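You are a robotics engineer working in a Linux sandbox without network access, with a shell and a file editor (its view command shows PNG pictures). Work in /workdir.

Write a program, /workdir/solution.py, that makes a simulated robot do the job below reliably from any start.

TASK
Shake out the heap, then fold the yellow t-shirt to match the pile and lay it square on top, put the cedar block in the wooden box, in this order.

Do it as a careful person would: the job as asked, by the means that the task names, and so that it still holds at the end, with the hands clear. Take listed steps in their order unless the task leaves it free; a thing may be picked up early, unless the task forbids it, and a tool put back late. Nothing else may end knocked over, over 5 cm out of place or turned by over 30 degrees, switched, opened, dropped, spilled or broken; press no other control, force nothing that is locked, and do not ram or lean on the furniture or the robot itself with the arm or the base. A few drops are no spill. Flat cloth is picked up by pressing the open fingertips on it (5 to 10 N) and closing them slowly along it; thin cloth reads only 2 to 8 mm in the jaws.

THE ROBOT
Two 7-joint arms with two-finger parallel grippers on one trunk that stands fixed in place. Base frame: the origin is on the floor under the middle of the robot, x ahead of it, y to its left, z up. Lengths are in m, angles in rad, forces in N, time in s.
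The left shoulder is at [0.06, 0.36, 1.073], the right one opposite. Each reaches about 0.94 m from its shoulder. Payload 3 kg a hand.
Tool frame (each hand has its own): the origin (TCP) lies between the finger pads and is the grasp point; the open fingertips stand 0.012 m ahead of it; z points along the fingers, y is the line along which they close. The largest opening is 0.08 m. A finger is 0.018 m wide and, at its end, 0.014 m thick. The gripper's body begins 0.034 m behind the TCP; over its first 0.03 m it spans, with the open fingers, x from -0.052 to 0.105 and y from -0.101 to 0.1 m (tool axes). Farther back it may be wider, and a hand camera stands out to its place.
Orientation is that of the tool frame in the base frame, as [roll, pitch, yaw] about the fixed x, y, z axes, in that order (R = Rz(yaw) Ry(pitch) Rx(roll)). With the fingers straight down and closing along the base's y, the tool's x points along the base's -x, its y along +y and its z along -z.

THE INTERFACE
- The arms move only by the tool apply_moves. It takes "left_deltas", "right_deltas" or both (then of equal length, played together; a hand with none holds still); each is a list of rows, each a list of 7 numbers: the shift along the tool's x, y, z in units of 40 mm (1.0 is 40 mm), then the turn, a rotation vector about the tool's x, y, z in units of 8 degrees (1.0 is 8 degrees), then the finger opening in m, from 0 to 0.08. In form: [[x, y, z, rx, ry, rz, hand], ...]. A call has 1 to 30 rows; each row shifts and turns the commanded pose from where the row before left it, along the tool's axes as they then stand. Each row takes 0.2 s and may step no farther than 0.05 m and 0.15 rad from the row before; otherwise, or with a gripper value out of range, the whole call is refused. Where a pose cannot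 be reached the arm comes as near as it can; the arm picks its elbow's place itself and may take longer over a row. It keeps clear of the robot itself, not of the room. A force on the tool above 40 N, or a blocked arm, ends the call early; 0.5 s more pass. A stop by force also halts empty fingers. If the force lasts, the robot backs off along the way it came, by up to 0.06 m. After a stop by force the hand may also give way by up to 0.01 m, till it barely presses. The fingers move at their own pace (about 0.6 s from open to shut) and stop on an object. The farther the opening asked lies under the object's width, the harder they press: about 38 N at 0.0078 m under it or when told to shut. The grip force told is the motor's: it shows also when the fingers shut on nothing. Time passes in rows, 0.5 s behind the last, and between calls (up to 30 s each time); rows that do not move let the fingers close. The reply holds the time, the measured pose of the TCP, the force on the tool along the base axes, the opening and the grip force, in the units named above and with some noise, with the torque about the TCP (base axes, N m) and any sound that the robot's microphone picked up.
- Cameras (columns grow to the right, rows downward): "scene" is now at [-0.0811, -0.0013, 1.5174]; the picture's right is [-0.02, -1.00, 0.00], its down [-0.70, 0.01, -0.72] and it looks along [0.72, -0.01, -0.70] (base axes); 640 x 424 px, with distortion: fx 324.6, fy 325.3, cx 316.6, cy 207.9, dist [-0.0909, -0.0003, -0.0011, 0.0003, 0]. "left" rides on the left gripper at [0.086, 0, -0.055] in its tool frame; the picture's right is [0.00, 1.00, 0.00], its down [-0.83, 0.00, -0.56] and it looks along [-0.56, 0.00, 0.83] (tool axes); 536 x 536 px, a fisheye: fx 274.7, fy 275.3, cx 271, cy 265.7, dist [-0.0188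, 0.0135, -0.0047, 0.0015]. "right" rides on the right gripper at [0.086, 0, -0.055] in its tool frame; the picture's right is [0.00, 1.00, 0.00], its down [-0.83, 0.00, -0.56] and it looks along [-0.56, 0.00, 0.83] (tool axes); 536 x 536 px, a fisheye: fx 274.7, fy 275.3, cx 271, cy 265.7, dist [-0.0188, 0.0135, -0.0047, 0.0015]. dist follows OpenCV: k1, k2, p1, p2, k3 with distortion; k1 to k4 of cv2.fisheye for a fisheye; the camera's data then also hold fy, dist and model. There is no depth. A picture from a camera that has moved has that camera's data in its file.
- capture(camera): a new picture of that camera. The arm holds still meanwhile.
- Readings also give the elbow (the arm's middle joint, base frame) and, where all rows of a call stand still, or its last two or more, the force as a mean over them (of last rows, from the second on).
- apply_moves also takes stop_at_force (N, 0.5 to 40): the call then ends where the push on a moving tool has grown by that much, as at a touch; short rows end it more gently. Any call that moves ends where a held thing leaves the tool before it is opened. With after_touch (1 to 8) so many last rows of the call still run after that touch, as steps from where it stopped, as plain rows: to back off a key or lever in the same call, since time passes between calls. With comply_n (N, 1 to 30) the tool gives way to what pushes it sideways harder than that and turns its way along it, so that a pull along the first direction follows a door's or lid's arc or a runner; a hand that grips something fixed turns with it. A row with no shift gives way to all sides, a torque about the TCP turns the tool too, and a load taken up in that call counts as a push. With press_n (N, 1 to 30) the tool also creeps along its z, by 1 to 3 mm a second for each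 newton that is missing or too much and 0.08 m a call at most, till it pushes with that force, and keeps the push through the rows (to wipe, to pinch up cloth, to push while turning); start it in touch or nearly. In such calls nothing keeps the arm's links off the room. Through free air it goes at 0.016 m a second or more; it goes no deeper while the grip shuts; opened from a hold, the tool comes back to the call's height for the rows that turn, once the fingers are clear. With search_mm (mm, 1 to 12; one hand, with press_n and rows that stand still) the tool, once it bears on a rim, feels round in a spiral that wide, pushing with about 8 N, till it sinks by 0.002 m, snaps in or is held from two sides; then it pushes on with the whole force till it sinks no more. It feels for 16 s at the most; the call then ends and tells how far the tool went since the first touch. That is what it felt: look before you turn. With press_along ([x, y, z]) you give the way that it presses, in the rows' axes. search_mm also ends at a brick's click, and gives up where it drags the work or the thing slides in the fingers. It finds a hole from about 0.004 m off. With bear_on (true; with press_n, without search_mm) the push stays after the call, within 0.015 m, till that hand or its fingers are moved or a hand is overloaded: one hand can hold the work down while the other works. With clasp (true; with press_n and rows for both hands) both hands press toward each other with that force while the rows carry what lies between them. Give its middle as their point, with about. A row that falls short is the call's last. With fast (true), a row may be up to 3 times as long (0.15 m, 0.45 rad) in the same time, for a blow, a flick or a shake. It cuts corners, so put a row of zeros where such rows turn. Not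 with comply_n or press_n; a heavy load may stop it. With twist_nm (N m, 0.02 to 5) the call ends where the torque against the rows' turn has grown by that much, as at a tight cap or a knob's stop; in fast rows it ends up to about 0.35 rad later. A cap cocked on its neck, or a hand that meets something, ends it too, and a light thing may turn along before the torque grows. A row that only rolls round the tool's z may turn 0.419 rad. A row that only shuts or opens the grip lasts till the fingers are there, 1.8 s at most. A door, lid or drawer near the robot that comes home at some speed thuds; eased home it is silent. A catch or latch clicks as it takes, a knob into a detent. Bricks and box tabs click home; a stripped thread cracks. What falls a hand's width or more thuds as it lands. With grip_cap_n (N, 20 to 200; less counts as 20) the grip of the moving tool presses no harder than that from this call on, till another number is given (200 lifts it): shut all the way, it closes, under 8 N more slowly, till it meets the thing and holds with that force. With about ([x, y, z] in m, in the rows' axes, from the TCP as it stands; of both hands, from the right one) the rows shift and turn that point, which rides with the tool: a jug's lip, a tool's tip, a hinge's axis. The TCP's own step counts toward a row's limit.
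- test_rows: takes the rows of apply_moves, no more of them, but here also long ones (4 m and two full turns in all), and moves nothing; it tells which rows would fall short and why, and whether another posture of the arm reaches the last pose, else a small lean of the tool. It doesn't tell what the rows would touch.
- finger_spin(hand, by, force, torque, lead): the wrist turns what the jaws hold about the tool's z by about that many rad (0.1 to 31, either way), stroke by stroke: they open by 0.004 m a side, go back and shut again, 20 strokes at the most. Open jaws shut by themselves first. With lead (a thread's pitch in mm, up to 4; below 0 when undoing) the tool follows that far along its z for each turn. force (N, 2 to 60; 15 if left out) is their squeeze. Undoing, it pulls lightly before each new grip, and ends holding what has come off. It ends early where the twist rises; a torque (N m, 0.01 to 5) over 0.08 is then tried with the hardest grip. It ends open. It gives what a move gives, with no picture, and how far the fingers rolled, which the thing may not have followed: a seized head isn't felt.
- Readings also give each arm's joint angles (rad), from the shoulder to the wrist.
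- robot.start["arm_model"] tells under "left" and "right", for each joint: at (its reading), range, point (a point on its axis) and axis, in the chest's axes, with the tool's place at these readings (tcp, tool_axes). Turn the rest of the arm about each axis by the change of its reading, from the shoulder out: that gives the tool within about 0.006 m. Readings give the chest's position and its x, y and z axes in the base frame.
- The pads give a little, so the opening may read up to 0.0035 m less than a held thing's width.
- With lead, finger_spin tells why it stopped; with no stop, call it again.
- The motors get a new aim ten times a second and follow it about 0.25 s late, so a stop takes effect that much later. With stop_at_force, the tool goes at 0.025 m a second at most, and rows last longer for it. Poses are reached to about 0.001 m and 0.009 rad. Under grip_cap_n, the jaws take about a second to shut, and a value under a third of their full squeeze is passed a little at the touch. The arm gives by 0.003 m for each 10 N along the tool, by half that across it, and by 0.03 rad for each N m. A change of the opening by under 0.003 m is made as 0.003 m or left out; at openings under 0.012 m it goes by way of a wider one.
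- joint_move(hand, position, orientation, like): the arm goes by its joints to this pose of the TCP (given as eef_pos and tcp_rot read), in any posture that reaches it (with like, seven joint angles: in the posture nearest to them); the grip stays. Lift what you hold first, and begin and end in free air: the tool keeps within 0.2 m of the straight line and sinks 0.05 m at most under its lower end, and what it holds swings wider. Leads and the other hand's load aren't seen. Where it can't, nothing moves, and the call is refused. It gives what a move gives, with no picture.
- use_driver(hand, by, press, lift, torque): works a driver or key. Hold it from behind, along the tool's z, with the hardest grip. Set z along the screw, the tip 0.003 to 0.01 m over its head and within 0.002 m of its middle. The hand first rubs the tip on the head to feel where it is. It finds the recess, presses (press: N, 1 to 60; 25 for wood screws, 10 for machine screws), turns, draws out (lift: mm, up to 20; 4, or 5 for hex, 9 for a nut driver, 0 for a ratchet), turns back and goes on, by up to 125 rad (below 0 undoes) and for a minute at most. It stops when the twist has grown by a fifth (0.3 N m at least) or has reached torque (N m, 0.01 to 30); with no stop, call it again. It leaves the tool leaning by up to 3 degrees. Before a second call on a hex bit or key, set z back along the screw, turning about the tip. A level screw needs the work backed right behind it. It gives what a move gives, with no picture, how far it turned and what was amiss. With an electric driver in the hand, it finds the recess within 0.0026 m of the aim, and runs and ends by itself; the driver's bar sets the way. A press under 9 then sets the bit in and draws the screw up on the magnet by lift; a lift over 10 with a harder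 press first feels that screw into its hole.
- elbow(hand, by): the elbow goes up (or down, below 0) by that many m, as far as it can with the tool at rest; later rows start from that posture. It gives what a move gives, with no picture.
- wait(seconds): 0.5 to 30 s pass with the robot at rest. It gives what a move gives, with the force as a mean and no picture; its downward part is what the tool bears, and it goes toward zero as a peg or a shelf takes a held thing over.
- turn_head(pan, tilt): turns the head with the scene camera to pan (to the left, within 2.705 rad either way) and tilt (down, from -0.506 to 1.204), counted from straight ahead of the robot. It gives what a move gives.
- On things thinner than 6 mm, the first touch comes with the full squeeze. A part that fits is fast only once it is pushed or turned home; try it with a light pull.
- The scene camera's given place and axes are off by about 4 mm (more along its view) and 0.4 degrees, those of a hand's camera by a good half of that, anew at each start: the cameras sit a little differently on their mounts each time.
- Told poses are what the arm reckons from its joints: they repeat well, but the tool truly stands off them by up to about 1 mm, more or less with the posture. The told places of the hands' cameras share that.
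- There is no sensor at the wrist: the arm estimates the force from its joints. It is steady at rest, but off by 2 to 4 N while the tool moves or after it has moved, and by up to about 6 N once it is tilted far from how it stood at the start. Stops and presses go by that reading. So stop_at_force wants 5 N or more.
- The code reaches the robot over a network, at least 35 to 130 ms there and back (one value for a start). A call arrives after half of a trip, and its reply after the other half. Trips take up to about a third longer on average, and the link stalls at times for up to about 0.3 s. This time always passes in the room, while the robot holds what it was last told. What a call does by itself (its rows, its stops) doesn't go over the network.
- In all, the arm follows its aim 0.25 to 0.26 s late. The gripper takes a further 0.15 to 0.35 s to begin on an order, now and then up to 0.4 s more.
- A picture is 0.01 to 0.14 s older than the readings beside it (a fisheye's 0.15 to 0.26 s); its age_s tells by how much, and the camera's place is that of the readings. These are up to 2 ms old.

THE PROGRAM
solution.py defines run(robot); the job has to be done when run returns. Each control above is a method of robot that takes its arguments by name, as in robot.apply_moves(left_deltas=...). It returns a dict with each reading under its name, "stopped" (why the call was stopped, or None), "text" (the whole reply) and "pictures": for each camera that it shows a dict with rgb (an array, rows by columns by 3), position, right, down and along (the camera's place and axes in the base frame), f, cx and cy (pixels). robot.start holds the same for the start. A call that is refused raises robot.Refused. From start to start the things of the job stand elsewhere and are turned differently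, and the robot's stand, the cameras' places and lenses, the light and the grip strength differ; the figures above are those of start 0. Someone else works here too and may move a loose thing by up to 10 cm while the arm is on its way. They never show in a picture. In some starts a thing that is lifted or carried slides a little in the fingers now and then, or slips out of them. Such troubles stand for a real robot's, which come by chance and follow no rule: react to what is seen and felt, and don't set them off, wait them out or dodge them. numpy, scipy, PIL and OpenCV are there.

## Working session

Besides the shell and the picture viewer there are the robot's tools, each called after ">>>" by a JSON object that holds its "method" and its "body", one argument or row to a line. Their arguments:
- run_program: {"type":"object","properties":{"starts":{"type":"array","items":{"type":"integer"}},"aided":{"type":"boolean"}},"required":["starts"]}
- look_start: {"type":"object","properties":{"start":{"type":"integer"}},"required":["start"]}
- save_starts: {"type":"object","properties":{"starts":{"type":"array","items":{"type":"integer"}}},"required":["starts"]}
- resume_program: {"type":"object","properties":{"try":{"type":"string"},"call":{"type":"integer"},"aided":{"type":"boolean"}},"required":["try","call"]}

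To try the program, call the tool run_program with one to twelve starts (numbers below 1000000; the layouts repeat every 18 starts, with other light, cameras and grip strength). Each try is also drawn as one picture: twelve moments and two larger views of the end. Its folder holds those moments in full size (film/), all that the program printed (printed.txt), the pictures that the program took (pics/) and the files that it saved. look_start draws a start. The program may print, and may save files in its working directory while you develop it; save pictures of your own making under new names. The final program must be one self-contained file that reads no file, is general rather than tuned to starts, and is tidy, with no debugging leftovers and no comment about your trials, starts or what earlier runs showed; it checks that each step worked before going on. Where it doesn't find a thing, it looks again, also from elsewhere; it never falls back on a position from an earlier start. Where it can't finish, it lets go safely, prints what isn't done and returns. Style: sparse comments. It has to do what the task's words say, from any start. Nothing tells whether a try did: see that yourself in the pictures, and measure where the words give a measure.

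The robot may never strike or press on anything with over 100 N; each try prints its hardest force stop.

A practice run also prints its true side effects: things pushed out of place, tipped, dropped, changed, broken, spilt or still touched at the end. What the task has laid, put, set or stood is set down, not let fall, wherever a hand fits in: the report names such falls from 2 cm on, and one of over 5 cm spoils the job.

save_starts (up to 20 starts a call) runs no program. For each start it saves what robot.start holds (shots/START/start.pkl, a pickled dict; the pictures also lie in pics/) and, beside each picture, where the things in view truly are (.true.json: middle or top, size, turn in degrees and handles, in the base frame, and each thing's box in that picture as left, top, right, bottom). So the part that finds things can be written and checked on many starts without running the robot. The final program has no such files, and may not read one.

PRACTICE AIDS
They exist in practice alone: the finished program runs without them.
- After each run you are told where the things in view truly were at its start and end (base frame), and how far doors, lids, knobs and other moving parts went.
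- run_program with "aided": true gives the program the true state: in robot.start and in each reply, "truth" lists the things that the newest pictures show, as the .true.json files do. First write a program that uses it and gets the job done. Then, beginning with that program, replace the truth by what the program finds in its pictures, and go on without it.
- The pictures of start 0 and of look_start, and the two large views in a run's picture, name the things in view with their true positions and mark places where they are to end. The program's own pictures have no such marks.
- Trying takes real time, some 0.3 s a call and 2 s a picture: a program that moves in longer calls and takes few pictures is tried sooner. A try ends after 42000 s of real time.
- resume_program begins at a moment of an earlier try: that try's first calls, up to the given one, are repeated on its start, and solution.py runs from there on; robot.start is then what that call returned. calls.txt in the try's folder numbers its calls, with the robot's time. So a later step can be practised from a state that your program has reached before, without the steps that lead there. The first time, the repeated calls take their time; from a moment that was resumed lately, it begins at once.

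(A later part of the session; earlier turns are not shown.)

View /workdir/pics/m2.png

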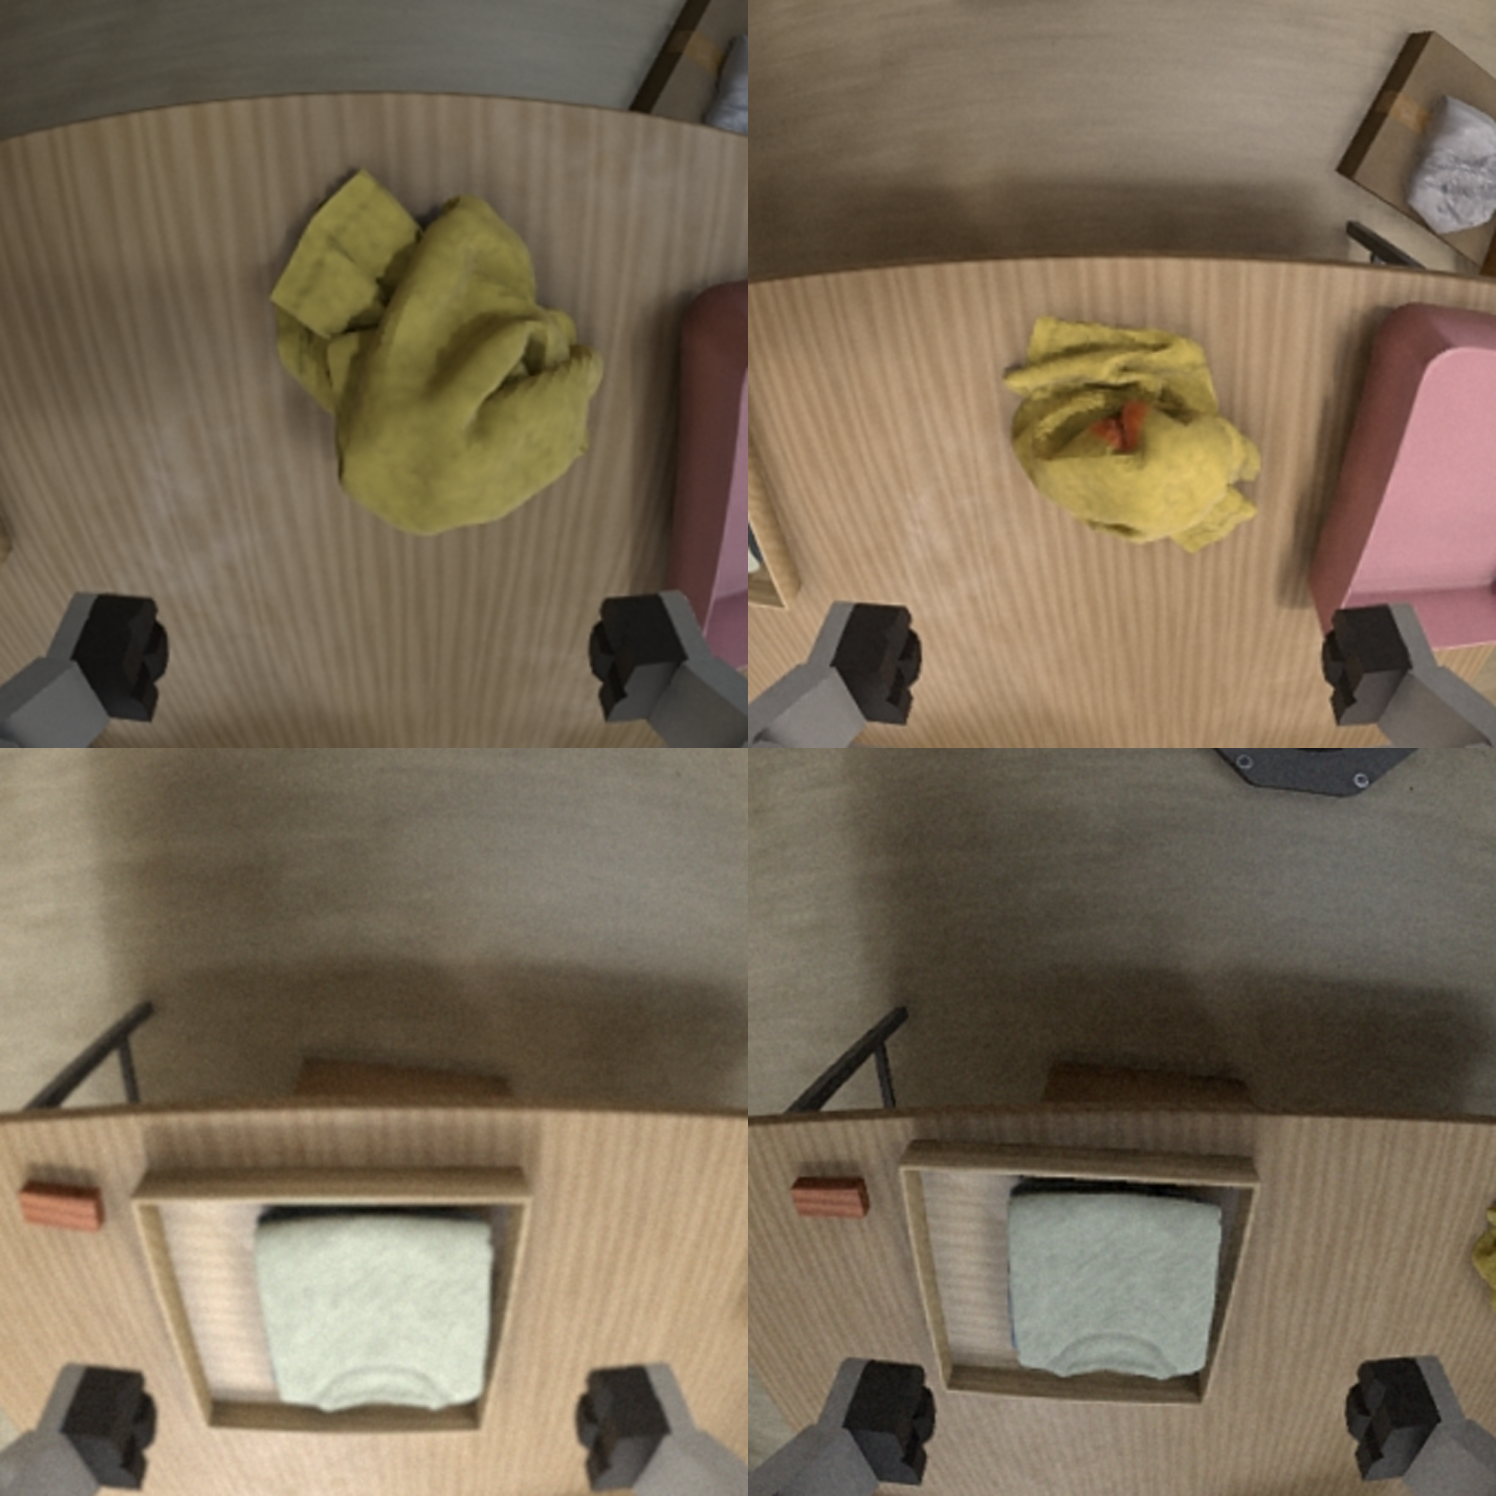

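```bash
mkdir -p /workdir/dev && cd /workdir && cat > dev/base.py <<'EOF'
import numpy as np
import cv2
from scipy import ndimage, optimize
from scipy.spatial.transform import Rotation, Slerp

HANDS = ("left", "right")
SHOULDER = {"left": np.array([0.06, 0.36, 1.073]), "right": np.array([0.06, -0.36, 1.073])}
DOWN = np.diag([-1.0, 1.0, -1.0])
UP = np.array([0.0, 0.0, 1.0])


def vec(*a):
    return np.array(a, float)


def unit(v):
    return np.asarray(v, float) / max(np.linalg.norm(v), 1e-9)


def rot(axis, degrees):
    return Rotation.from_rotvec(unit(axis) * np.radians(degrees)).as_matrix()


def tool(yaw=0.0, tilt=0.0):
    """Fingers down, turned by yaw and tipped away from the hand's camera by tilt (degrees)."""
    return rot(UP, yaw) @ rot([0, 1, 0], -tilt) @ DOWN


class View:
    """A picture with its camera."""

    def __init__(self, picture):
        self.rgb = np.ascontiguousarray(picture["rgb"], np.uint8)
        self.pos = np.array(picture["position"], float)
        self.axes = np.array([picture[k] for k in ("right", "down", "along")], float)
        self.f = vec(picture["f"], picture.get("fy", picture["f"]))
        self.c = vec(picture["cx"], picture["cy"])
        self.dist = np.array(picture.get("dist", [0] * 5), float)
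        self.fisheye = picture.get("model") == "fisheye"

    def project(self, points):
        q = (np.asarray(points, float) - self.pos) @ self.axes.T
        x, y, z, d = q[..., 0], q[..., 1], q[..., 2], self.dist
        if self.fisheye:
            r = np.hypot(x, y) + 1e-12
            t = np.arctan2(r, z)
            s = t * (1 + d[0] * t**2 + d[1] * t**4 + d[2] * t**6 + d[3] * t**8) / r
            u, v, seen = x * s, y * s, t < 1.25
        else:
            x, y = x / np.maximum(z, 1e-6), y / np.maximum(z, 1e-6)
            r2 = np.minimum(x * x + y * y, 9.0)
            s = 1 + d[0] * r2 + d[1] * r2**2 + d[4] * r2**3
            u = x * s + 2 * d[2] * x * y + d[3] * (r2 + 2 * x * x)
            v = y * s + d[2] * (r2 + 2 * y * y) + 2 * d[3] * x * y
            seen = r2 < 2.6
        return np.where(seen[..., None], np.stack([u, v], -1) * self.f + self.c, -1e4)

    def rays(self, pixels):
        pixels = np.asarray(pixels, float)
        p = (pixels.reshape(-1, 1, 2) - self.c) / self.f
        if self.fisheye:
            n = cv2.fisheye.undistortPoints(p, np.eye(3), self.dist[:4])
        else:
            n = cv2.undistortPointsIter(p, np.eye(3), self.dist, None, None, (3, 30, 1e-9))
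        d = np.concatenate([n[:, 0], np.ones((len(n), 1))], 1) @ self.axes
        return (d / np.linalg.norm(d, axis=1, keepdims=True)).reshape(pixels.shape[:-1] + (3,))

    def on_plane(self, pixels, level, normal=UP):
        d = self.rays(pixels)
        return self.pos + d * ((level - self.pos @ normal) / (d @ normal))[..., None]

    def sample(self, points, image=None):
        px = self.project(points).astype(np.float32)
        return cv2.remap(self.rgb if image is None else image, px[..., 0], px[..., 1], cv2.INTER_LINEAR)


class Arms:
    """Moves in the base frame on top of the robot's row interface."""

    def __init__(self, robot):
        self.robot = robot
        self.state = robot.start
        self.jaw = {h: 0.08 if self.width(h) > 0.07 else 0.0 for h in HANDS}

    def pos(self, hand):
        return np.array(self.state[hand + "_eef_pos"], float)

    def axes(self, hand):
        return Rotation.from_euler("xyz", self.state[hand + "_tcp_rot"]).as_matrix()

    def width(self, hand):
        return self.state[hand + "_gripper_width"]

    def force(self, hand):
        return np.array(self.state[hand + "_wrist_force"], float)

    def call(self, name, **args):
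        self.state = getattr(self.robot, name)(**args)
        return self.state

    def look(self, camera):
        return View(self.call("capture", camera=camera)["pictures"][camera])

    def rows(self, hand, path):
        p, r = self.pos(hand), self.axes(hand)
        rows = []
        for q, s, jaw in path:
            turn = Rotation.from_matrix(r.T @ s).as_rotvec() / np.radians(8)
            rows.append([float(v) for v in (*(r.T @ (q - p) / 0.04), *turn, jaw)])
            p, r = q, s
        return rows

    def play(self, paths, **options):
        """Runs lists of (position, axes, opening), one entry a row; returns why it stopped, if it did."""
        rows = {h: self.rows(h, path) for h, path in paths.items()}
        count = len(next(iter(rows.values())))
        size = int(np.ceil(count / np.ceil(count / 30)))
        for i in range(0, count, size):
            self.call("apply_moves", **{h + "_deltas": r[i:i + size] for h, r in rows.items()}, **options)
            for h, r in rows.items():
                self.jaw[h] = r[i:i + size][-1][6]
            if self.state["stopped"]:
                return self.state["stopped"]
        return None

    def plan(self, legs, step=0.045):
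        """Straight legs, each {hand: (position, axes, opening)}; None keeps what was before."""
        hands = [h for h in HANDS if any(h in leg for leg in legs)]
        now = {h: (self.pos(h), self.axes(h), self.jaw[h]) for h in hands}
        paths = {h: [] for h in hands}
        for leg in legs:
            goal = {}
            for h in hands:
                given = tuple(leg.get(h, ())) + (None,) * 3
                goal[h] = tuple(a if b is None else b for a, b in zip(now[h], given))
            turn = {h: Rotation.from_matrix(now[h][1].T @ goal[h][1]).as_rotvec() for h in hands}
            n = max([np.linalg.norm(goal[h][0] - now[h][0]) / leg.get("step", step) for h in hands]
                    + [np.linalg.norm(turn[h]) / 0.14 for h in hands] + [leg.get("rows", 1)])
            n = int(np.ceil(n))
            for h in hands:
                p, r, _ = now[h]
                paths[h] += [(p + (goal[h][0] - p) * k / n, r @ Rotation.from_rotvec(turn[h] * k / n).as_matrix(),
                              goal[h][2]) for k in range(1, n + 1)]
            now = goal
        return paths

    def go(self, *legs, step=0.045, **options):
        return self.play(self.plan(legs, step), **options)
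EOF
cat > dev/dbg.py <<'EOF'

def say(arms, tag=""):
    s = arms.state
    print(tag, "t=%.1f" % s["time_s"], *["%s p=%s w=%.4f F=%s" % (h[0], np.round(arms.pos(h), 3).tolist(), arms.width(h), np.round(arms.force(h), 1).tolist()) for h in HANDS], "stop=", s["stopped"])


def truth(arms, name="yellow t-shirt"):
    for t in arms.state.get("truth", {}).get("things", []) if isinstance(arms.state.get("truth"), dict) else arms.state.get("truth", []):
        if t["name"] == name and "centre" in t:
            return t
EOF
cat > dev/mk.sh <<'EOF'
#!/bin/bash
cd /workdir; cat dev/base.py dev/dbg.py "$@" > solution.py; python3 -m py_compile solution.py
EOF
chmod +x dev/mk.sh
cat > dev/e1.py <<'EOF'

def run(robot):
    import time, os
    A = Arms(robot)
    print(type(robot.start.get("truth")), os.getcwd())
    t = truth(A); print(t)
    c = vec(*t["centre"])
    t0 = time.time()
    A.go({"left": (vec(c[0], c[1], 0.92), tool(0, 0), 0.08), "right": (vec(0.4, -0.4, 1.05), tool(0, 0), 0.08)})
    say(A, "above"); print(A.state["text"]); print(list(A.state["pictures"]), time.time() - t0)
    A.go({"left": (vec(c[0], c[1], 0.78),)}, step=0.02)
    say(A, "down"); print(time.time() - t0)
    A.go({"left": (None, None, 0.0)})
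    say(A, "shut"); print(A.state["text"]); print(time.time() - t0)
    A.look("scene")
    A.go({"left": (vec(c[0], c[1], 1.1),)}, {"left": (vec(0.6, 0.05, 1.35), tool(-30, 45))})
    say(A, "up"); print(time.time() - t0)
    A.look("scene"); print(truth(A)); print(time.time() - t0)
    A.call("wait", seconds=2.0)
    A.look("scene"); print(truth(A)); print(time.time() - t0)
    A.look("right"); A.look("left")
    print(A.state["text"])
EOF
dev/mk.sh dev/e1.py
```

```text
(no output)
```

>>> {"method": "run_program", "body": {
  "starts": [3],
  "aided": true
}}

```text
start 3: the program crashed; ended at 8 s after 4 calls; force stops 0; side effects: kb tee is still touched; picture: runs/003_start3/film.png
truly, at the start (base frame, m): yellow t-shirt middle [0.699, 0.177, 0.762], its own corners (two of the hem, then the upper outer ends) [[0.695, 0.256, 0.731], [0.704, 0.184, 0.731], [0.601, 0.128, 0.731], [0.776, 0.232, 0.731]], the middle of its top edge [0.677, 0.093, 0.735], 20% lying open; cedar block middle [0.59, -0.517, 0.74], turned -92.0 degrees; wooden box top [0.719, -0.307, 0.735], turned -84.0 degrees; folded green t-shirt middle [0.709, -0.274, 0.766], turned -82.0 degrees; wooden box middle [0.719, -0.307, 0.75], turned -84.0 degrees; folded blue t-shirt middle [0.722, -0.276, 0.745], turned -85.0 degrees
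truly, at the end (base frame, m): yellow t-shirt middle [0.697, 0.179, 0.754], its own corners (two of the hem, then the upper outer ends) [[0.693, 0.256, 0.732], [0.698, 0.182, 0.731], [0.601, 0.128, 0.731], [0.776, 0.232, 0.731]], the middle of its top edge [0.672, 0.094, 0.736], 20% lying open; cedar block middle [0.59, -0.517, 0.74], turned -92.0 degrees; wooden box top [0.719, -0.307, 0.735], turned -84.0 degrees; pink basket middle [0.776, 0.505, 0.772], turned -2.0 degrees; folded green t-shirt middle [0.709, -0.274, 0.766], turned -82.0 degrees
 -0.634, -0.002, 2.728, -0.002, 1.045, -0.117]
right_elbow: [-0.06, -0.3462, 1.376]
left joints allow a turn about the tool's z of: [4.363, -2.269]
right joints allow a turn about the tool's z of: [3.142, -4.538]
chest position: [-0.0002, -0.0, 1.0729]
chest axes: [[1.0, 0.0, 0.0001], [0.0, 1.0, 0.0001], [-0.0001, -0.0001, 1.0]]
head pan, tilt: [-0.166, 0.777]
[] 4.747248888015747
down t=3.8 l p=[0.699, 0.177, 0.781] w=0.0800 F=[-0.5, -0.3, 2.3] r p=[0.4, -0.4, 1.049] w=0.0800 F=[-0.7, -0.6, 1.0] stop= None
27.41176462173462
shut t=7.7 l p=[0.699, 0.176, 0.781] w=0.0110 F=[-0.2, -0.8, 2.2] r p=[0.4, -0.4, 1.049] w=0.0800 F=[-0.7, -0.5, 0.9] stop= None
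time_s: 7.7
left_eef_pos: [0.699, 0.1765, 0.7809]
left_tcp_rot: [-3.14, 0.002, 3.14]
left_wrist_force: [-0.2, -0.8, 2.2]
left_mean force: [-0.2, -0.69, 2.18]
left_ft_torque: [0.11, 0.0, -0.06]
left_gripper_width: 0.011
left_grip_force: 28.9
left_joint angles: [0.258, 0.766, 0.023, 1.724, -0.023, 0.649, 0.291]
left_elbow: [0.329, 0.287, 1.243]
right_eef_pos: [0.3997, -0.4001, 1.0493]
right_tcp_rot: [3.141, -0.002, 3.142]
right_wrist_force: [-0.7, -0.5, 0.9]
right_mean force: [-0.6, -0.58, 0.89]
right_ft_torque: [0.03, -0.01, 0.04]
right_gripper_width: 0.08
right_grip_force: 0.0
right_joint angles: [-0.115, -0.63, -0.002, 2.724, -0.002, 1.049, -0.117]
right_elbow: [-0.0589, -0.3458, 1.3769]
left joints allow a turn about the tool's z of: [4.538, -2.269]
chest position: [-0.0001, 0.0001, 1.0729]
chest axes: [[1.0, 0.0, 0.0], [0.0, 1.0, 0.0], [0.0, 0.0, 1.0]]
head pan, tilt: [-0.166, 0.777]
293.2082278728485
Traceback (most recent call last):
  File "solution.py", line 174, in run
    A.go({"left": (vec(c[0], c[1], 1.1),)}, {"left": (vec(0.6, 0.05, 1.35), tool(-30, 45))})
    ~~~~^^^^^^^^^^^^^^^^^^^^^^^^^^^^^^^^^^^^^^^^^^^^^^^^^^^^^^^^^^^^^^^^^^^^^^^^^^^^^^^^^^^^
  File "solution.py", line 148, in go
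    return self.play(self.plan(legs, step), **options)
                     ~~~~~~~~~^^^^^^^^^^^^
  File "solution.py", line 129, in plan
    now = {h: (self.pos(h), self.axes(h), self.jaw[h]) for h in hands}
               ~~~~~~~~^^^
  File "solution.py", line 86, in pos
    return np.array(self.state[hand + "_eef_pos"], float)
                    ~~~~~~~~~~^^^^^^^^^^^^^^^^^^^
KeyError: 'left_eef_pos'
```

```bash
cd /workdir && ls -laR --time-style=full-iso runs/003_start3 | head -60; cat runs/003_start3/calls.txt; head -30 runs/003_start3/printed.txt
```

```text
runs/003_start3:
total 1000
drwxr-xr-x 4 agent agent   4096 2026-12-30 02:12:00.938520001 +0000 .
drwxr-xr-x 4 agent agent   4096 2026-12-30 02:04:57.610539012 +0000 ..
-rw-r--r-- 1 agent agent     76 1970-01-01 00:00:00.000000000 +0000 calls.txt
drwxr-xr-x 2 agent agent   4096 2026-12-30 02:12:00.930520001 +0000 film
-rw-r--r-- 1 agent agent 988005 1970-01-01 00:00:00.000000000 +0000 film.png
drwxr-xr-x 2 agent agent   4096 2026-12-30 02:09:59.912776653 +0000 pics
-rw-r--r-- 1 agent agent   3544 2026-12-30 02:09:59.926525435 +0000 printed.txt
-rw-r--r-- 1 agent agent   7511 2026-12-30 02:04:57.618744410 +0000 solution.py

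runs/003_start3/film:
total 3288
drwxr-xr-x 2 agent agent   4096 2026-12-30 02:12:00.930520001 +0000 .
drwxr-xr-x 4 agent agent   4096 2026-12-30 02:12:00.938520001 +0000 ..
-rw-r--r-- 1 agent agent 286584 1970-01-01 00:00:00.000000000 +0000 00_0s.png
-rw-r--r-- 1 agent agent 286584 1970-01-01 00:00:00.000000000 +0000 01_0s.png
-rw-r--r-- 1 agent agent 263547 1970-01-01 00:00:00.000000000 +0000 02_8s.png
-rw-r--r-- 1 agent agent 263547 1970-01-01 00:00:00.000000000 +0000 03_8s.png
-rw-r--r-- 1 agent agent 263547 1970-01-01 00:00:00.000000000 +0000 04_8s.png
-rw-r--r-- 1 agent agent 263547 1970-01-01 00:00:00.000000000 +0000 05_8s.png
-rw-r--r-- 1 agent agent 286433 1970-01-01 00:00:00.000000000 +0000 06_8s.png
-rw-r--r-- 1 agent agent 286433 1970-01-01 00:00:00.000000000 +0000 07_8s.png
-rw-r--r-- 1 agent agent 286433 1970-01-01 00:00:00.000000000 +0000 08_8s.png
-rw-r--r-- 1 agent agent 286433 1970-01-01 00:00:00.000000000 +0000 09_8s.png
-rw-r--r-- 1 agent agent 286478 1970-01-01 00:00:00.000000000 +0000 10_8s.png
-rw-r--r-- 1 agent agent 286478 1970-01-01 00:00:00.000000000 +0000 11_8s.png

runs/003_start3/pics:
total 1584
drwxr-xr-x 2 agent agent   4096 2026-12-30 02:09:59.912776653 +0000 .
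drwxr-xr-x 4 agent agent   4096 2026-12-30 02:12:00.938520001 +0000 ..
-rw-r--r-- 1 agent agent    272 1970-01-01 00:00:00.000000000 +0000 000_left.json
-rw-r--r-- 1 agent agent 401075 1970-01-01 00:00:00.000000000 +0000 000_left.png
-rw-r--r-- 1 agent agent    270 1970-01-01 00:00:00.000000000 +0000 000_right.json
-rw-r--r-- 1 agent agent 415141 1970-01-01 00:00:00.000000000 +0000 000_right.png
-rw-r--r-- 1 agent agent    281 1970-01-01 00:00:00.000000000 +0000 000_scene.json
-rw-r--r-- 1 agent agent 387560 1970-01-01 00:00:00.000000000 +0000 000_scene.png
-rw-r--r-- 1 agent agent    281 1970-01-01 00:00:00.000000000 +0000 005_scene.json
-rw-r--r-- 1 agent agent 385987 1970-01-01 00:00:00.000000000 +0000 005_scene.png
1 1.8 s apply_moves
2 3.8 s apply_moves
3 7.7 s apply_moves
4 7.7 s capture
<class 'list'> /workdir/runs/003_start3
{'name': 'yellow t-shirt', 'centre': [0.699, 0.177, 0.762], 'corners': [[0.75, 0.278, 0.734], [0.582, 0.129, 0.738], [0.655, 0.079, 0.732], [0.799, 0.248, 0.734]], 'top_z': 0.841, 'own_corners': [[0.695, 0.256, 0.731], [0.704, 0.184, 0.731], [0.601, 0.128, 0.731], [0.776, 0.232, 0.731]], 'lies_open': 0.2, 'neck': [0.677, 0.093, 0.735]}
above t=1.8 l p=[0.7, 0.177, 0.92] w=0.0800 F=[-0.6, 0.5, 2.0] r p=[0.399, -0.4, 1.049] w=0.0800 F=[-0.3, -0.6, 0.6] stop= None
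time_s: 1.8
left_eef_pos: [0.6995, 0.1773, 0.9198]
left_tcp_rot: [-3.14, -0.003, 3.14]
left_wrist_force: [-0.6, 0.5, 2.0]
left_ft_torque: [-0.08, 0.02, 0.03]
left_gripper_width: 0.08
left_grip_force: 0.1
left_joint angles: [0.255, 0.52, 0.026, 1.737, -0.014, 0.888, 0.284]
left_elbow: [0.2812, 0.3002, 1.3063]
right_eef_pos: [0.3991, -0.4003, 1.049]
right_tcp_rot: [-3.142, 0.002, 3.141]
right_wrist_force: [-0.3, -0.6, 0.6]
right_ft_torque: [0.15, -0.03, 0.11]
right_gripper_width: 0.08
right_grip_force: 0.1
right_joint angles: [-0.115, -0.634, -0.002, 2.728, -0.002, 1.045, -0.117]
right_elbow: [-0.06, -0.3462, 1.376]
left joints allow a turn about the tool's z of: [4.363, -2.269]
right joints allow a turn about the tool's z of: [3.142, -4.538]
chest position: [-0.0002, -0.0, 1.0729]
chest axes: [[1.0, 0.0, 0.0001], [0.0, 1.0, 0.0001], [-0.0001, -0.0001, 1.0]]
head pan, tilt: [-0.166, 0.777]
[] 4.747248888015747
down t=3.8 l p=[0.699, 0.177, 0.781] w=0.0800 F=[-0.5, -0.3, 2.3] r p=[0.4, -0.4, 1.049] w=0.0800 F=[-0.7, -0.6, 1.0] stop= None
27.41176462173462
shut t=7.7 l p=[0.699, 0.176, 0.781] w=0.0110 F=[-0.2, -0.8, 2.2] r p=[0.4, -0.4, 1.049] w=0.0800 F=[-0.7, -0.5, 0.9] stop= None
time_s: 7.7
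```

View /workdir/runs/003_start3/film.png

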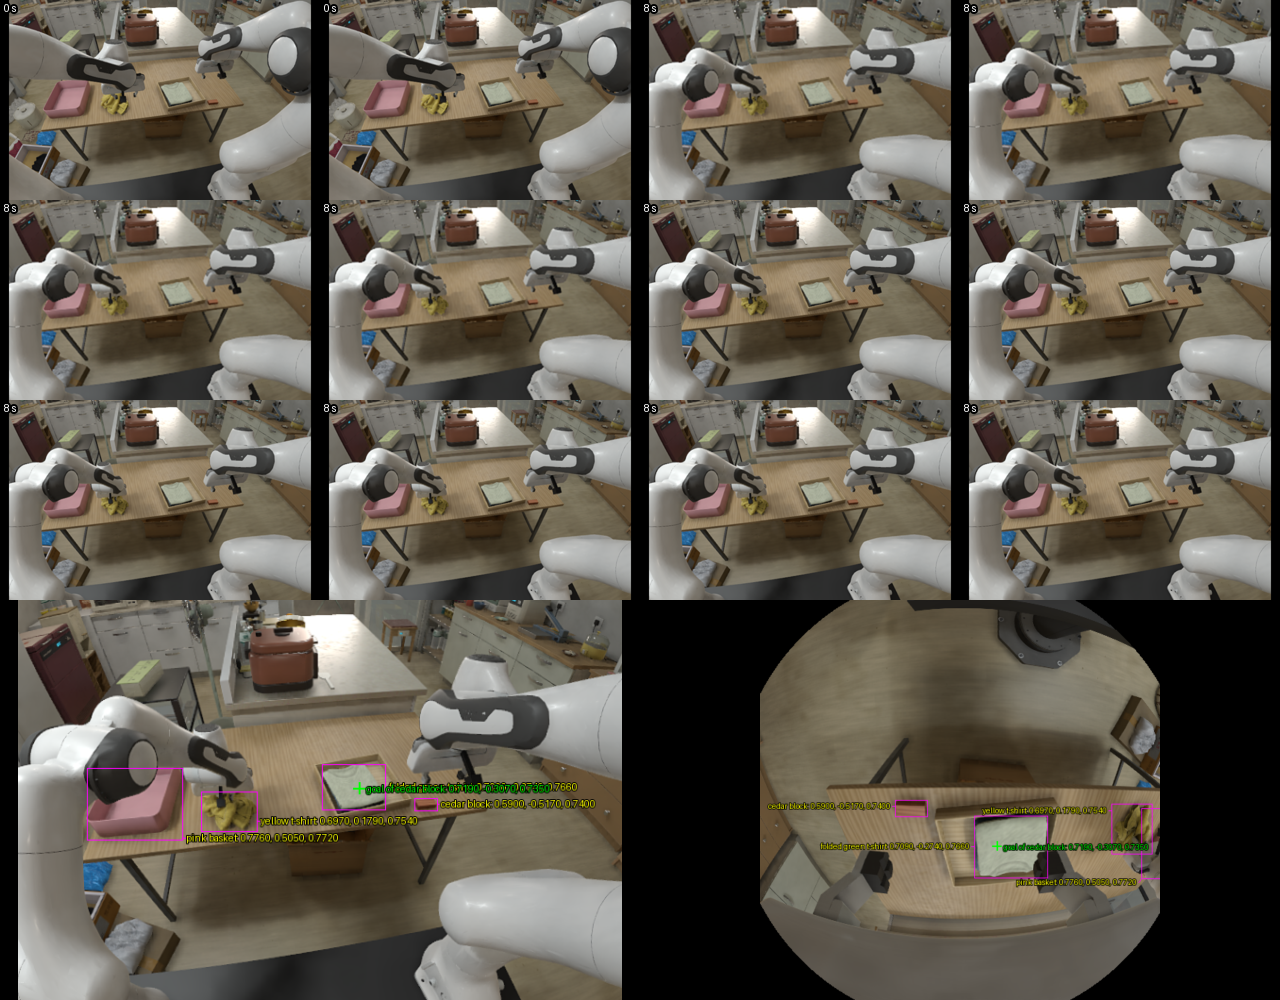

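```bash
cd /workdir && python3 - <<'EOF'
s=open('dev/base.py').read()
s=s.replace('''        self.state = getattr(self.robot, name)(**args)
        return self.state
''','''        self.state = {**self.state, **getattr(self.robot, name)(**args)}
        return self.state
''')
s=s.replace("self.state = robot.start\n","self.state = dict(robot.start)\n")
open('dev/base.py','w').write(s)
s=open('dev/dbg.py').read()
s=s.replace('def say(arms, tag=""):\n    s = arms.state\n    print(tag,','import time\nT0 = time.time()\n\n\ndef say(arms, tag=""):\n    s = arms.state\n    print(tag, "real=%.0f" % (time.time() - T0),')
s=s.replace('"stop=", s["stopped"])','"stop=", s["stopped"], flush=True)')
open('dev/dbg.py','w').write(s)
EOF
cat > dev/e1.py <<'EOF'

def run(robot):
    A = Arms(robot)
    print("clock", time.strftime("%H:%M:%S"))
    t = truth(A)
    c = vec(*t["centre"])
    A.go({"left": (vec(c[0], c[1], 0.92), tool(0, 0), 0.08), "right": (vec(0.35, -0.35, 1.05), tool(60, 0), 0.08)})
    say(A, "above")
    A.go({"left": (vec(c[0], c[1], 0.78),)})
    say(A, "down")
    A.go({"left": (None, None, 0.0), "rows": 4}, {"left": (vec(c[0], c[1], 0.85),)})
    say(A, "shut")
    A.play(A.plan([{"left": (vec(c[0], c[1], 1.15), tool(-15, 20))}, {"left": (vec(0.6, 0.05, 1.35), tool(-30, 45))}], 0.09), fast=True)
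    say(A, "up")
    A.look("scene"); print(truth(A))
    A.call("wait", seconds=1.0)
    say(A, "wait")
    A.look("scene"); print(truth(A))
    A.look("right"); A.look("left")
    say(A, "end")
EOF
dev/mk.sh dev/e1.py
```

```text
(no output)
```

>>> {"method": "run_program", "body": {
  "starts": [3,4,0,2],
  "aided": true
}}

```text
start 3: the program ran to its end; ended at 11 s after 9 calls; force stops 0; side effects: kb tee is still touched; picture: runs/004_start3/film.png
truly, at the start (base frame, m): yellow t-shirt middle [0.699, 0.177, 0.762], its own corners (two of the hem, then the upper outer ends) [[0.695, 0.256, 0.731], [0.704, 0.184, 0.731], [0.601, 0.128, 0.731], [0.776, 0.232, 0.731]], the middle of its top edge [0.677, 0.093, 0.735], 20% lying open; cedar block middle [0.59, -0.517, 0.74], turned -92.0 degrees; wooden box top [0.719, -0.307, 0.735], turned -84.0 degrees; folded green t-shirt middle [0.709, -0.274, 0.766], turned -82.0 degrees; wooden box middle [0.719, -0.307, 0.75], turned -84.0 degrees; folded blue t-shirt middle [0.722, -0.276, 0.745], turned -85.0 degrees
truly, at the end (base frame, m): yellow t-shirt middle [0.627, 0.046, 1.288], its own corners (two of the hem, then the upper outer ends) [[0.667, 0.054, 1.224], [0.639, 0.044, 1.29], [0.577, 0.041, 1.194], [0.69, 0.046, 1.152]], the middle of its top edge [0.639, 0.004, 1.223], 12% lying open; cedar block middle [0.59, -0.517, 0.74], turned -92.0 degrees; wooden box top [0.719, -0.307, 0.735], turned -84.0 degrees
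clock 02:16:15
above real=5 t=2.3 l p=[0.7, 0.177, 0.92] w=0.0800 F=[-1.0, -0.9, 1.7] r p=[0.35, -0.35, 1.05] w=0.0800 F=[-0.6, 0.0, 0.3] stop= None
down real=21 t=3.7 l p=[0.699, 0.176, 0.781] w=0.0800 F=[-0.4, -0.4, 2.3] r p=[0.35, -0.35, 1.05] w=0.0800 F=[-0.7, 0.1, 0.3] stop= None
shut real=120 t=7.3 l p=[0.699, 0.177, 0.848] w=0.0110 F=[-1.2, -1.0, -1.1] r p=[0.351, -0.35, 1.05] w=0.0800 F=[-0.4, 0.7, -0.2] stop= None
up real=182 t=9.4 l p=[0.601, 0.05, 1.351] w=0.0106 F=[1.5, -1.7, -1.4] r p=[0.351, -0.35, 1.05] w=0.0800 F=[0.1, 0.8, 0.2] stop= None
{'name': 'yellow t-shirt', 'centre': [0.628, 0.043, 1.288], 'corners': [[0.642, 0.117, 1.257], [0.544, 0.074, 1.23], [0.587, -0.013, 1.258], [0.703, -0.013, 1.207]], 'top_z': 1.396, 'own_corners': [[0.669, 0.05, 1.226], [0.64, 0.042, 1.29], [0.579, 0.042, 1.193], [0.681, 0.026, 1.154]], 'lies_open': 0.11, 'neck': [0.638, 0.0, 1.224]}
wait real=225 t=11.1 l p=[0.601, 0.05, 1.351] w=0.0106 F=[0.8, -0.9, -0.8] r p=[0.35, -0.35, 1.05] w=0.0800 F=[-0.1, 0.8, 0.4] stop= None
{'name': 'yellow t-shirt', 'centre': [0.627, 0.046, 1.288], 'corners': [[0.665, 0.119, 1.21], [0.541, 0.071, 1.231], [0.586, -0.015, 1.26], [0.709, 0.003, 1.203]], 'top_z': 1.397, 'own_corners': [[0.667, 0.055, 1.224], [0.639, 0.044, 1.29], [0.577, 0.041, 1.194], [0.693, 0.048, 1.152]], 'lies_open': 0.12, 'neck': [0.64, 0.005, 1.223]}
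end real=237 t=11.1 l p=[0.601, 0.05, 1.351] w=0.0106 F=[0.8, -0.9, -0.8] r p=[0.35, -0.35, 1.05] w=0.0800 F=[-0.1, 0.8, 0.4] stop= None

start 4: the program ran to its end; ended at 13 s after 9 calls; force stops 0; side effects: kb tee is still touched; picture: runs/004_start4/film.png
truly, at the start (base frame, m): yellow t-shirt middle [0.681, 0.183, 0.762], its own corners (two of the hem, then the upper outer ends) [[0.685, 0.104, 0.731], [0.676, 0.176, 0.731], [0.779, 0.232, 0.731], [0.604, 0.128, 0.731]], the middle of its top edge [0.703, 0.267, 0.735], 21% lying open; cedar block middle [0.608, -0.529, 0.74], turned -85.0 degrees; wooden box top [0.728, -0.31, 0.735], turned -93.0 degrees; folded green t-shirt middle [0.723, -0.276, 0.766], turned -92.0 degrees; wooden box middle [0.728, -0.31, 0.75], turned -93.0 degrees; folded blue t-shirt middle [0.733, -0.287, 0.745], turned -95.0 degrees
truly, at the end (base frame, m): yellow t-shirt middle [0.626, 0.025, 1.294], its own corners (two of the hem, then the upper outer ends) [[0.63, -0.029, 1.24], [0.635, 0.01, 1.295], [0.717, 0.021, 1.25], [0.609, -0.028, 1.126]], the middle of its top edge [0.674, 0.047, 1.223], 11% lying open; cedar block middle [0.608, -0.529, 0.74], turned -85.0 degrees; wooden box top [0.728, -0.31, 0.735], turned -93.0 degrees
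clock 02:16:11
above real=4 t=2.3 l p=[0.681, 0.183, 0.92] w=0.0800 F=[-0.9, 0.5, -0.2] r p=[0.349, -0.35, 1.05] w=0.0800 F=[1.8, 0.4, 0.1] stop= None
down real=19 t=3.6 l p=[0.681, 0.183, 0.78] w=0.0800 F=[-0.4, 0.0, 1.7] r p=[0.35, -0.35, 1.05] w=0.0800 F=[1.1, -0.4, 0.0] stop= None
shut real=140 t=8.2 l p=[0.681, 0.184, 0.849] w=0.0104 F=[0.7, -1.2, -1.1] r p=[0.35, -0.35, 1.05] w=0.0800 F=[1.2, -0.5, -0.2] stop= None
up real=224 t=11.1 l p=[0.599, 0.051, 1.35] w=0.0099 F=[-0.2, -0.3, 0.0] r p=[0.35, -0.35, 1.05] w=0.0800 F=[1.6, -0.4, 0.1] stop= None
{'name': 'yellow t-shirt', 'centre': [0.625, 0.025, 1.295], 'corners': [[0.705, 0.066, 1.288], [0.553, 0.073, 1.33], [0.588, -0.058, 1.221], [0.721, 0.024, 1.259]], 'top_z': 1.392, 'own_corners': [[0.633, -0.028, 1.24], [0.636, 0.01, 1.296], [0.718, 0.024, 1.252], [0.593, -0.029, 1.128]], 'lies_open': 0.12, 'neck': [0.68, 0.05, 1.226]}
wait real=267 t=12.7 l p=[0.599, 0.051, 1.35] w=0.0099 F=[0.2, -0.6, -0.2] r p=[0.35, -0.35, 1.05] w=0.0800 F=[1.6, -0.2, 0.0] stop= None
{'name': 'yellow t-shirt', 'centre': [0.626, 0.025, 1.294], 'corners': [[0.674, 0.072, 1.291], [0.553, 0.073, 1.329], [0.611, -0.059, 1.219], [0.726, 0.031, 1.257]], 'top_z': 1.392, 'own_corners': [[0.63, -0.029, 1.24], [0.635, 0.009, 1.295], [0.717, 0.021, 1.251], [0.613, -0.028, 1.127]], 'lies_open': 0.11, 'neck': [0.674, 0.046, 1.223]}
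end real=277 t=12.7 l p=[0.599, 0.051, 1.35] w=0.0099 F=[0.2, -0.6, -0.2] r p=[0.35, -0.35, 1.05] w=0.0800 F=[1.6, -0.2, 0.0] stop= None

start 0: the program ran to its end; ended at 13 s after 9 calls; force stops 0; side effects: kb tee is still touched; picture: runs/004_start0/film.png
truly, at the start (base frame, m): yellow t-shirt middle [0.699, 0.277, 0.762], its own corners (two of the hem, then the upper outer ends) [[0.695, 0.356, 0.731], [0.704, 0.284, 0.731], [0.601, 0.228, 0.731], [0.776, 0.332, 0.731]], the middle of its top edge [0.677, 0.193, 0.735], 20% lying open; cedar block middle [0.63, -0.443, 0.74], turned -76.0 degrees; wooden box top [0.72, -0.215, 0.735], turned -94.0 degrees; folded green t-shirt middle [0.716, -0.181, 0.766], turned -92.0 degrees; wooden box middle [0.72, -0.215, 0.75], turned -94.0 degrees; folded blue t-shirt middle [0.726, -0.192, 0.745], turned -95.0 degrees; pink basket middle [0.763, 0.581, 0.772], turned 14.0 degrees
truly, at the end (base frame, m): yellow t-shirt middle [0.627, 0.047, 1.286], its own corners (two of the hem, then the upper outer ends) [[0.661, 0.056, 1.22], [0.64, 0.041, 1.293], [0.58, 0.048, 1.193], [0.688, 0.055, 1.147]], the middle of its top edge [0.643, -0.003, 1.22], 12% lying open; cedar block middle [0.63, -0.443, 0.74], turned -76.0 degrees; wooden box top [0.72, -0.215, 0.735], turned -94.0 degrees
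clock 02:16:12
above real=4 t=2.2 l p=[0.7, 0.278, 0.92] w=0.0801 F=[0.2, 1.6, -0.7] r p=[0.35, -0.349, 1.05] w=0.0801 F=[0.4, 1.0, -0.7] stop= None
down real=18 t=3.6 l p=[0.699, 0.276, 0.78] w=0.0801 F=[0.3, 1.3, 1.6] r p=[0.35, -0.35, 1.05] w=0.0801 F=[0.3, -0.2, 0.1] stop= None
shut real=127 t=7.9 l p=[0.698, 0.277, 0.849] w=0.0104 F=[-0.7, 0.4, -0.6] r p=[0.35, -0.349, 1.05] w=0.0801 F=[-0.3, -1.2, 1.1] stop= None
up real=213 t=10.8 l p=[0.602, 0.051, 1.35] w=0.0101 F=[-0.3, 0.7, 0.8] r p=[0.35, -0.35, 1.05] w=0.0801 F=[0.3, -1.3, 0.7] stop= None
{'name': 'yellow t-shirt', 'centre': [0.628, 0.048, 1.286], 'corners': [[0.673, 0.132, 1.213], [0.548, 0.076, 1.227], [0.581, -0.008, 1.258], [0.703, 0.004, 1.199]], 'top_z': 1.395, 'own_corners': [[0.661, 0.056, 1.22], [0.64, 0.042, 1.293], [0.579, 0.05, 1.193], [0.695, 0.066, 1.149]], 'lies_open': 0.13, 'neck': [0.643, -0.002, 1.219]}
wait real=264 t=12.6 l p=[0.602, 0.051, 1.349] w=0.0101 F=[-0.3, 0.7, 0.4] r p=[0.35, -0.35, 1.05] w=0.0801 F=[0.3, -1.2, 0.6] stop= None
{'name': 'yellow t-shirt', 'centre': [0.627, 0.047, 1.286], 'corners': [[0.669, 0.125, 1.209], [0.548, 0.077, 1.227], [0.582, -0.009, 1.258], [0.695, -0.018, 1.201]], 'top_z': 1.395, 'own_corners': [[0.661, 0.056, 1.22], [0.64, 0.041, 1.293], [0.58, 0.048, 1.193], [0.691, 0.055, 1.147]], 'lies_open': 0.13, 'neck': [0.643, -0.002, 1.22]}
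end real=283 t=12.6 l p=[0.602, 0.051, 1.349] w=0.0101 F=[-0.3, 0.7, 0.4] r p=[0.35, -0.35, 1.05] w=0.0801 F=[0.3, -1.2, 0.6] stop= None

start 2: the program ran to its end; ended at 12 s after 9 calls; force stops 0; side effects: kb tee is still touched; picture: runs/004_start2/film.png
truly, at the start (base frame, m): yellow t-shirt middle [0.731, 0.183, 0.762], its own corners (two of the hem, then the upper outer ends) [[0.735, 0.104, 0.731], [0.726, 0.176, 0.731], [0.829, 0.232, 0.731], [0.654, 0.128, 0.731]], the middle of its top edge [0.753, 0.267, 0.735], 21% lying open; cedar block middle [0.67, -0.542, 0.74], turned -70.0 degrees; wooden box top [0.775, -0.31, 0.735], turned -90.0 degrees; folded green t-shirt middle [0.768, -0.277, 0.766], turned -89.0 degrees; folded blue t-shirt middle [0.779, -0.284, 0.745], turned -91.0 degrees; wooden box middle [0.775, -0.31, 0.75], turned -90.0 degrees
truly, at the end (base frame, m): yellow t-shirt middle [0.629, 0.029, 1.295], its own corners (two of the hem, then the upper outer ends) [[0.639, -0.025, 1.241], [0.638, 0.017, 1.294], [0.724, 0.029, 1.254], [0.615, -0.03, 1.127]], the middle of its top edge [0.676, 0.061, 1.227], 12% lying open; cedar block middle [0.67, -0.542, 0.74], turned -70.0 degrees; wooden box top [0.775, -0.31, 0.735], turned -90.0 degrees
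clock 02:16:11
above real=4 t=2.2 l p=[0.731, 0.183, 0.92] w=0.0800 F=[-0.6, -1.0, -0.1] r p=[0.35, -0.35, 1.05] w=0.0800 F=[-0.6, 0.3, -2.6] stop= None
down real=18 t=3.6 l p=[0.732, 0.183, 0.782] w=0.0800 F=[0.3, -0.4, 1.2] r p=[0.35, -0.35, 1.05] w=0.0800 F=[-0.8, 0.1, -2.2] stop= None
shut real=121 t=7.4 l p=[0.73, 0.183, 0.848] w=0.0107 F=[0.2, -0.8, -1.2] r p=[0.351, -0.35, 1.05] w=0.0800 F=[-0.9, 0.4, -1.9] stop= None
up real=210 t=10.3 l p=[0.601, 0.052, 1.35] w=0.0103 F=[1.2, -1.0, 2.6] r p=[0.35, -0.35, 1.05] w=0.0800 F=[-1.4, 0.2, -1.0] stop= None
{'name': 'yellow t-shirt', 'centre': [0.629, 0.029, 1.295], 'corners': [[0.585, 0.091, 1.309], [0.554, 0.05, 1.327], [0.626, -0.056, 1.219], [0.731, 0.038, 1.259]], 'top_z': 1.39, 'own_corners': [[0.638, -0.025, 1.241], [0.638, 0.017, 1.294], [0.723, 0.027, 1.253], [0.62, -0.026, 1.126]], 'lies_open': 0.12, 'neck': [0.674, 0.059, 1.225]}
wait real=261 t=11.9 l p=[0.601, 0.052, 1.35] w=0.0103 F=[1.1, -1.0, 2.4] r p=[0.351, -0.35, 1.05] w=0.0800 F=[-1.4, 0.3, -1.3] stop= None
{'name': 'yellow t-shirt', 'centre': [0.63, 0.029, 1.295], 'corners': [[0.668, 0.084, 1.299], [0.557, 0.069, 1.339], [0.624, -0.057, 1.219], [0.732, 0.041, 1.26]], 'top_z': 1.39, 'own_corners': [[0.64, -0.024, 1.241], [0.638, 0.017, 1.293], [0.724, 0.03, 1.254], [0.619, -0.028, 1.126]], 'lies_open': 0.12, 'neck': [0.677, 0.062, 1.227]}
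end real=275 t=11.9 l p=[0.601, 0.052, 1.35] w=0.0103 F=[1.1, -1.0, 2.4] r p=[0.351, -0.35, 1.05] w=0.0800 F=[-1.4, 0.3, -1.3] stop= None
```

```bash
cd /workdir && ls runs/004_start3/pics && python3 -c "
import cv2,numpy as np,glob
ims=[]
for s in (3,4):
    f=sorted(glob.glob(f'runs/004_start{s}/pics/*.png'))[3:]
    print(f)
    sc=[x for x in f if 'scene' in x][-1]
    r=[cv2.imread(x) for x in (sc,[x for x in f if 'right' in x][-1],[x for x in f if 'left' in x][-1])]
    r[0]=cv2.resize(r[0][:268,150:450],(600,536))
    ims.append(np.hstack(r))
cv2.imwrite('pics/m.png',np.vstack(ims))
"
```

```text
000_left.json
000_left.png
000_right.json
000_right.png
000_scene.json
000_scene.png
006_scene.json
006_scene.png
008_scene.json
008_scene.png
009_right.json
009_right.png
010_left.json
010_left.png
['runs/004_start3/pics/006_scene.png', 'runs/004_start3/pics/008_scene.png', 'runs/004_start3/pics/009_right.png', 'runs/004_start3/pics/010_left.png']
['runs/004_start4/pics/006_scene.png', 'runs/004_start4/pics/008_scene.png', 'runs/004_start4/pics/009_right.png', 'runs/004_start4/pics/010_left.png']
```

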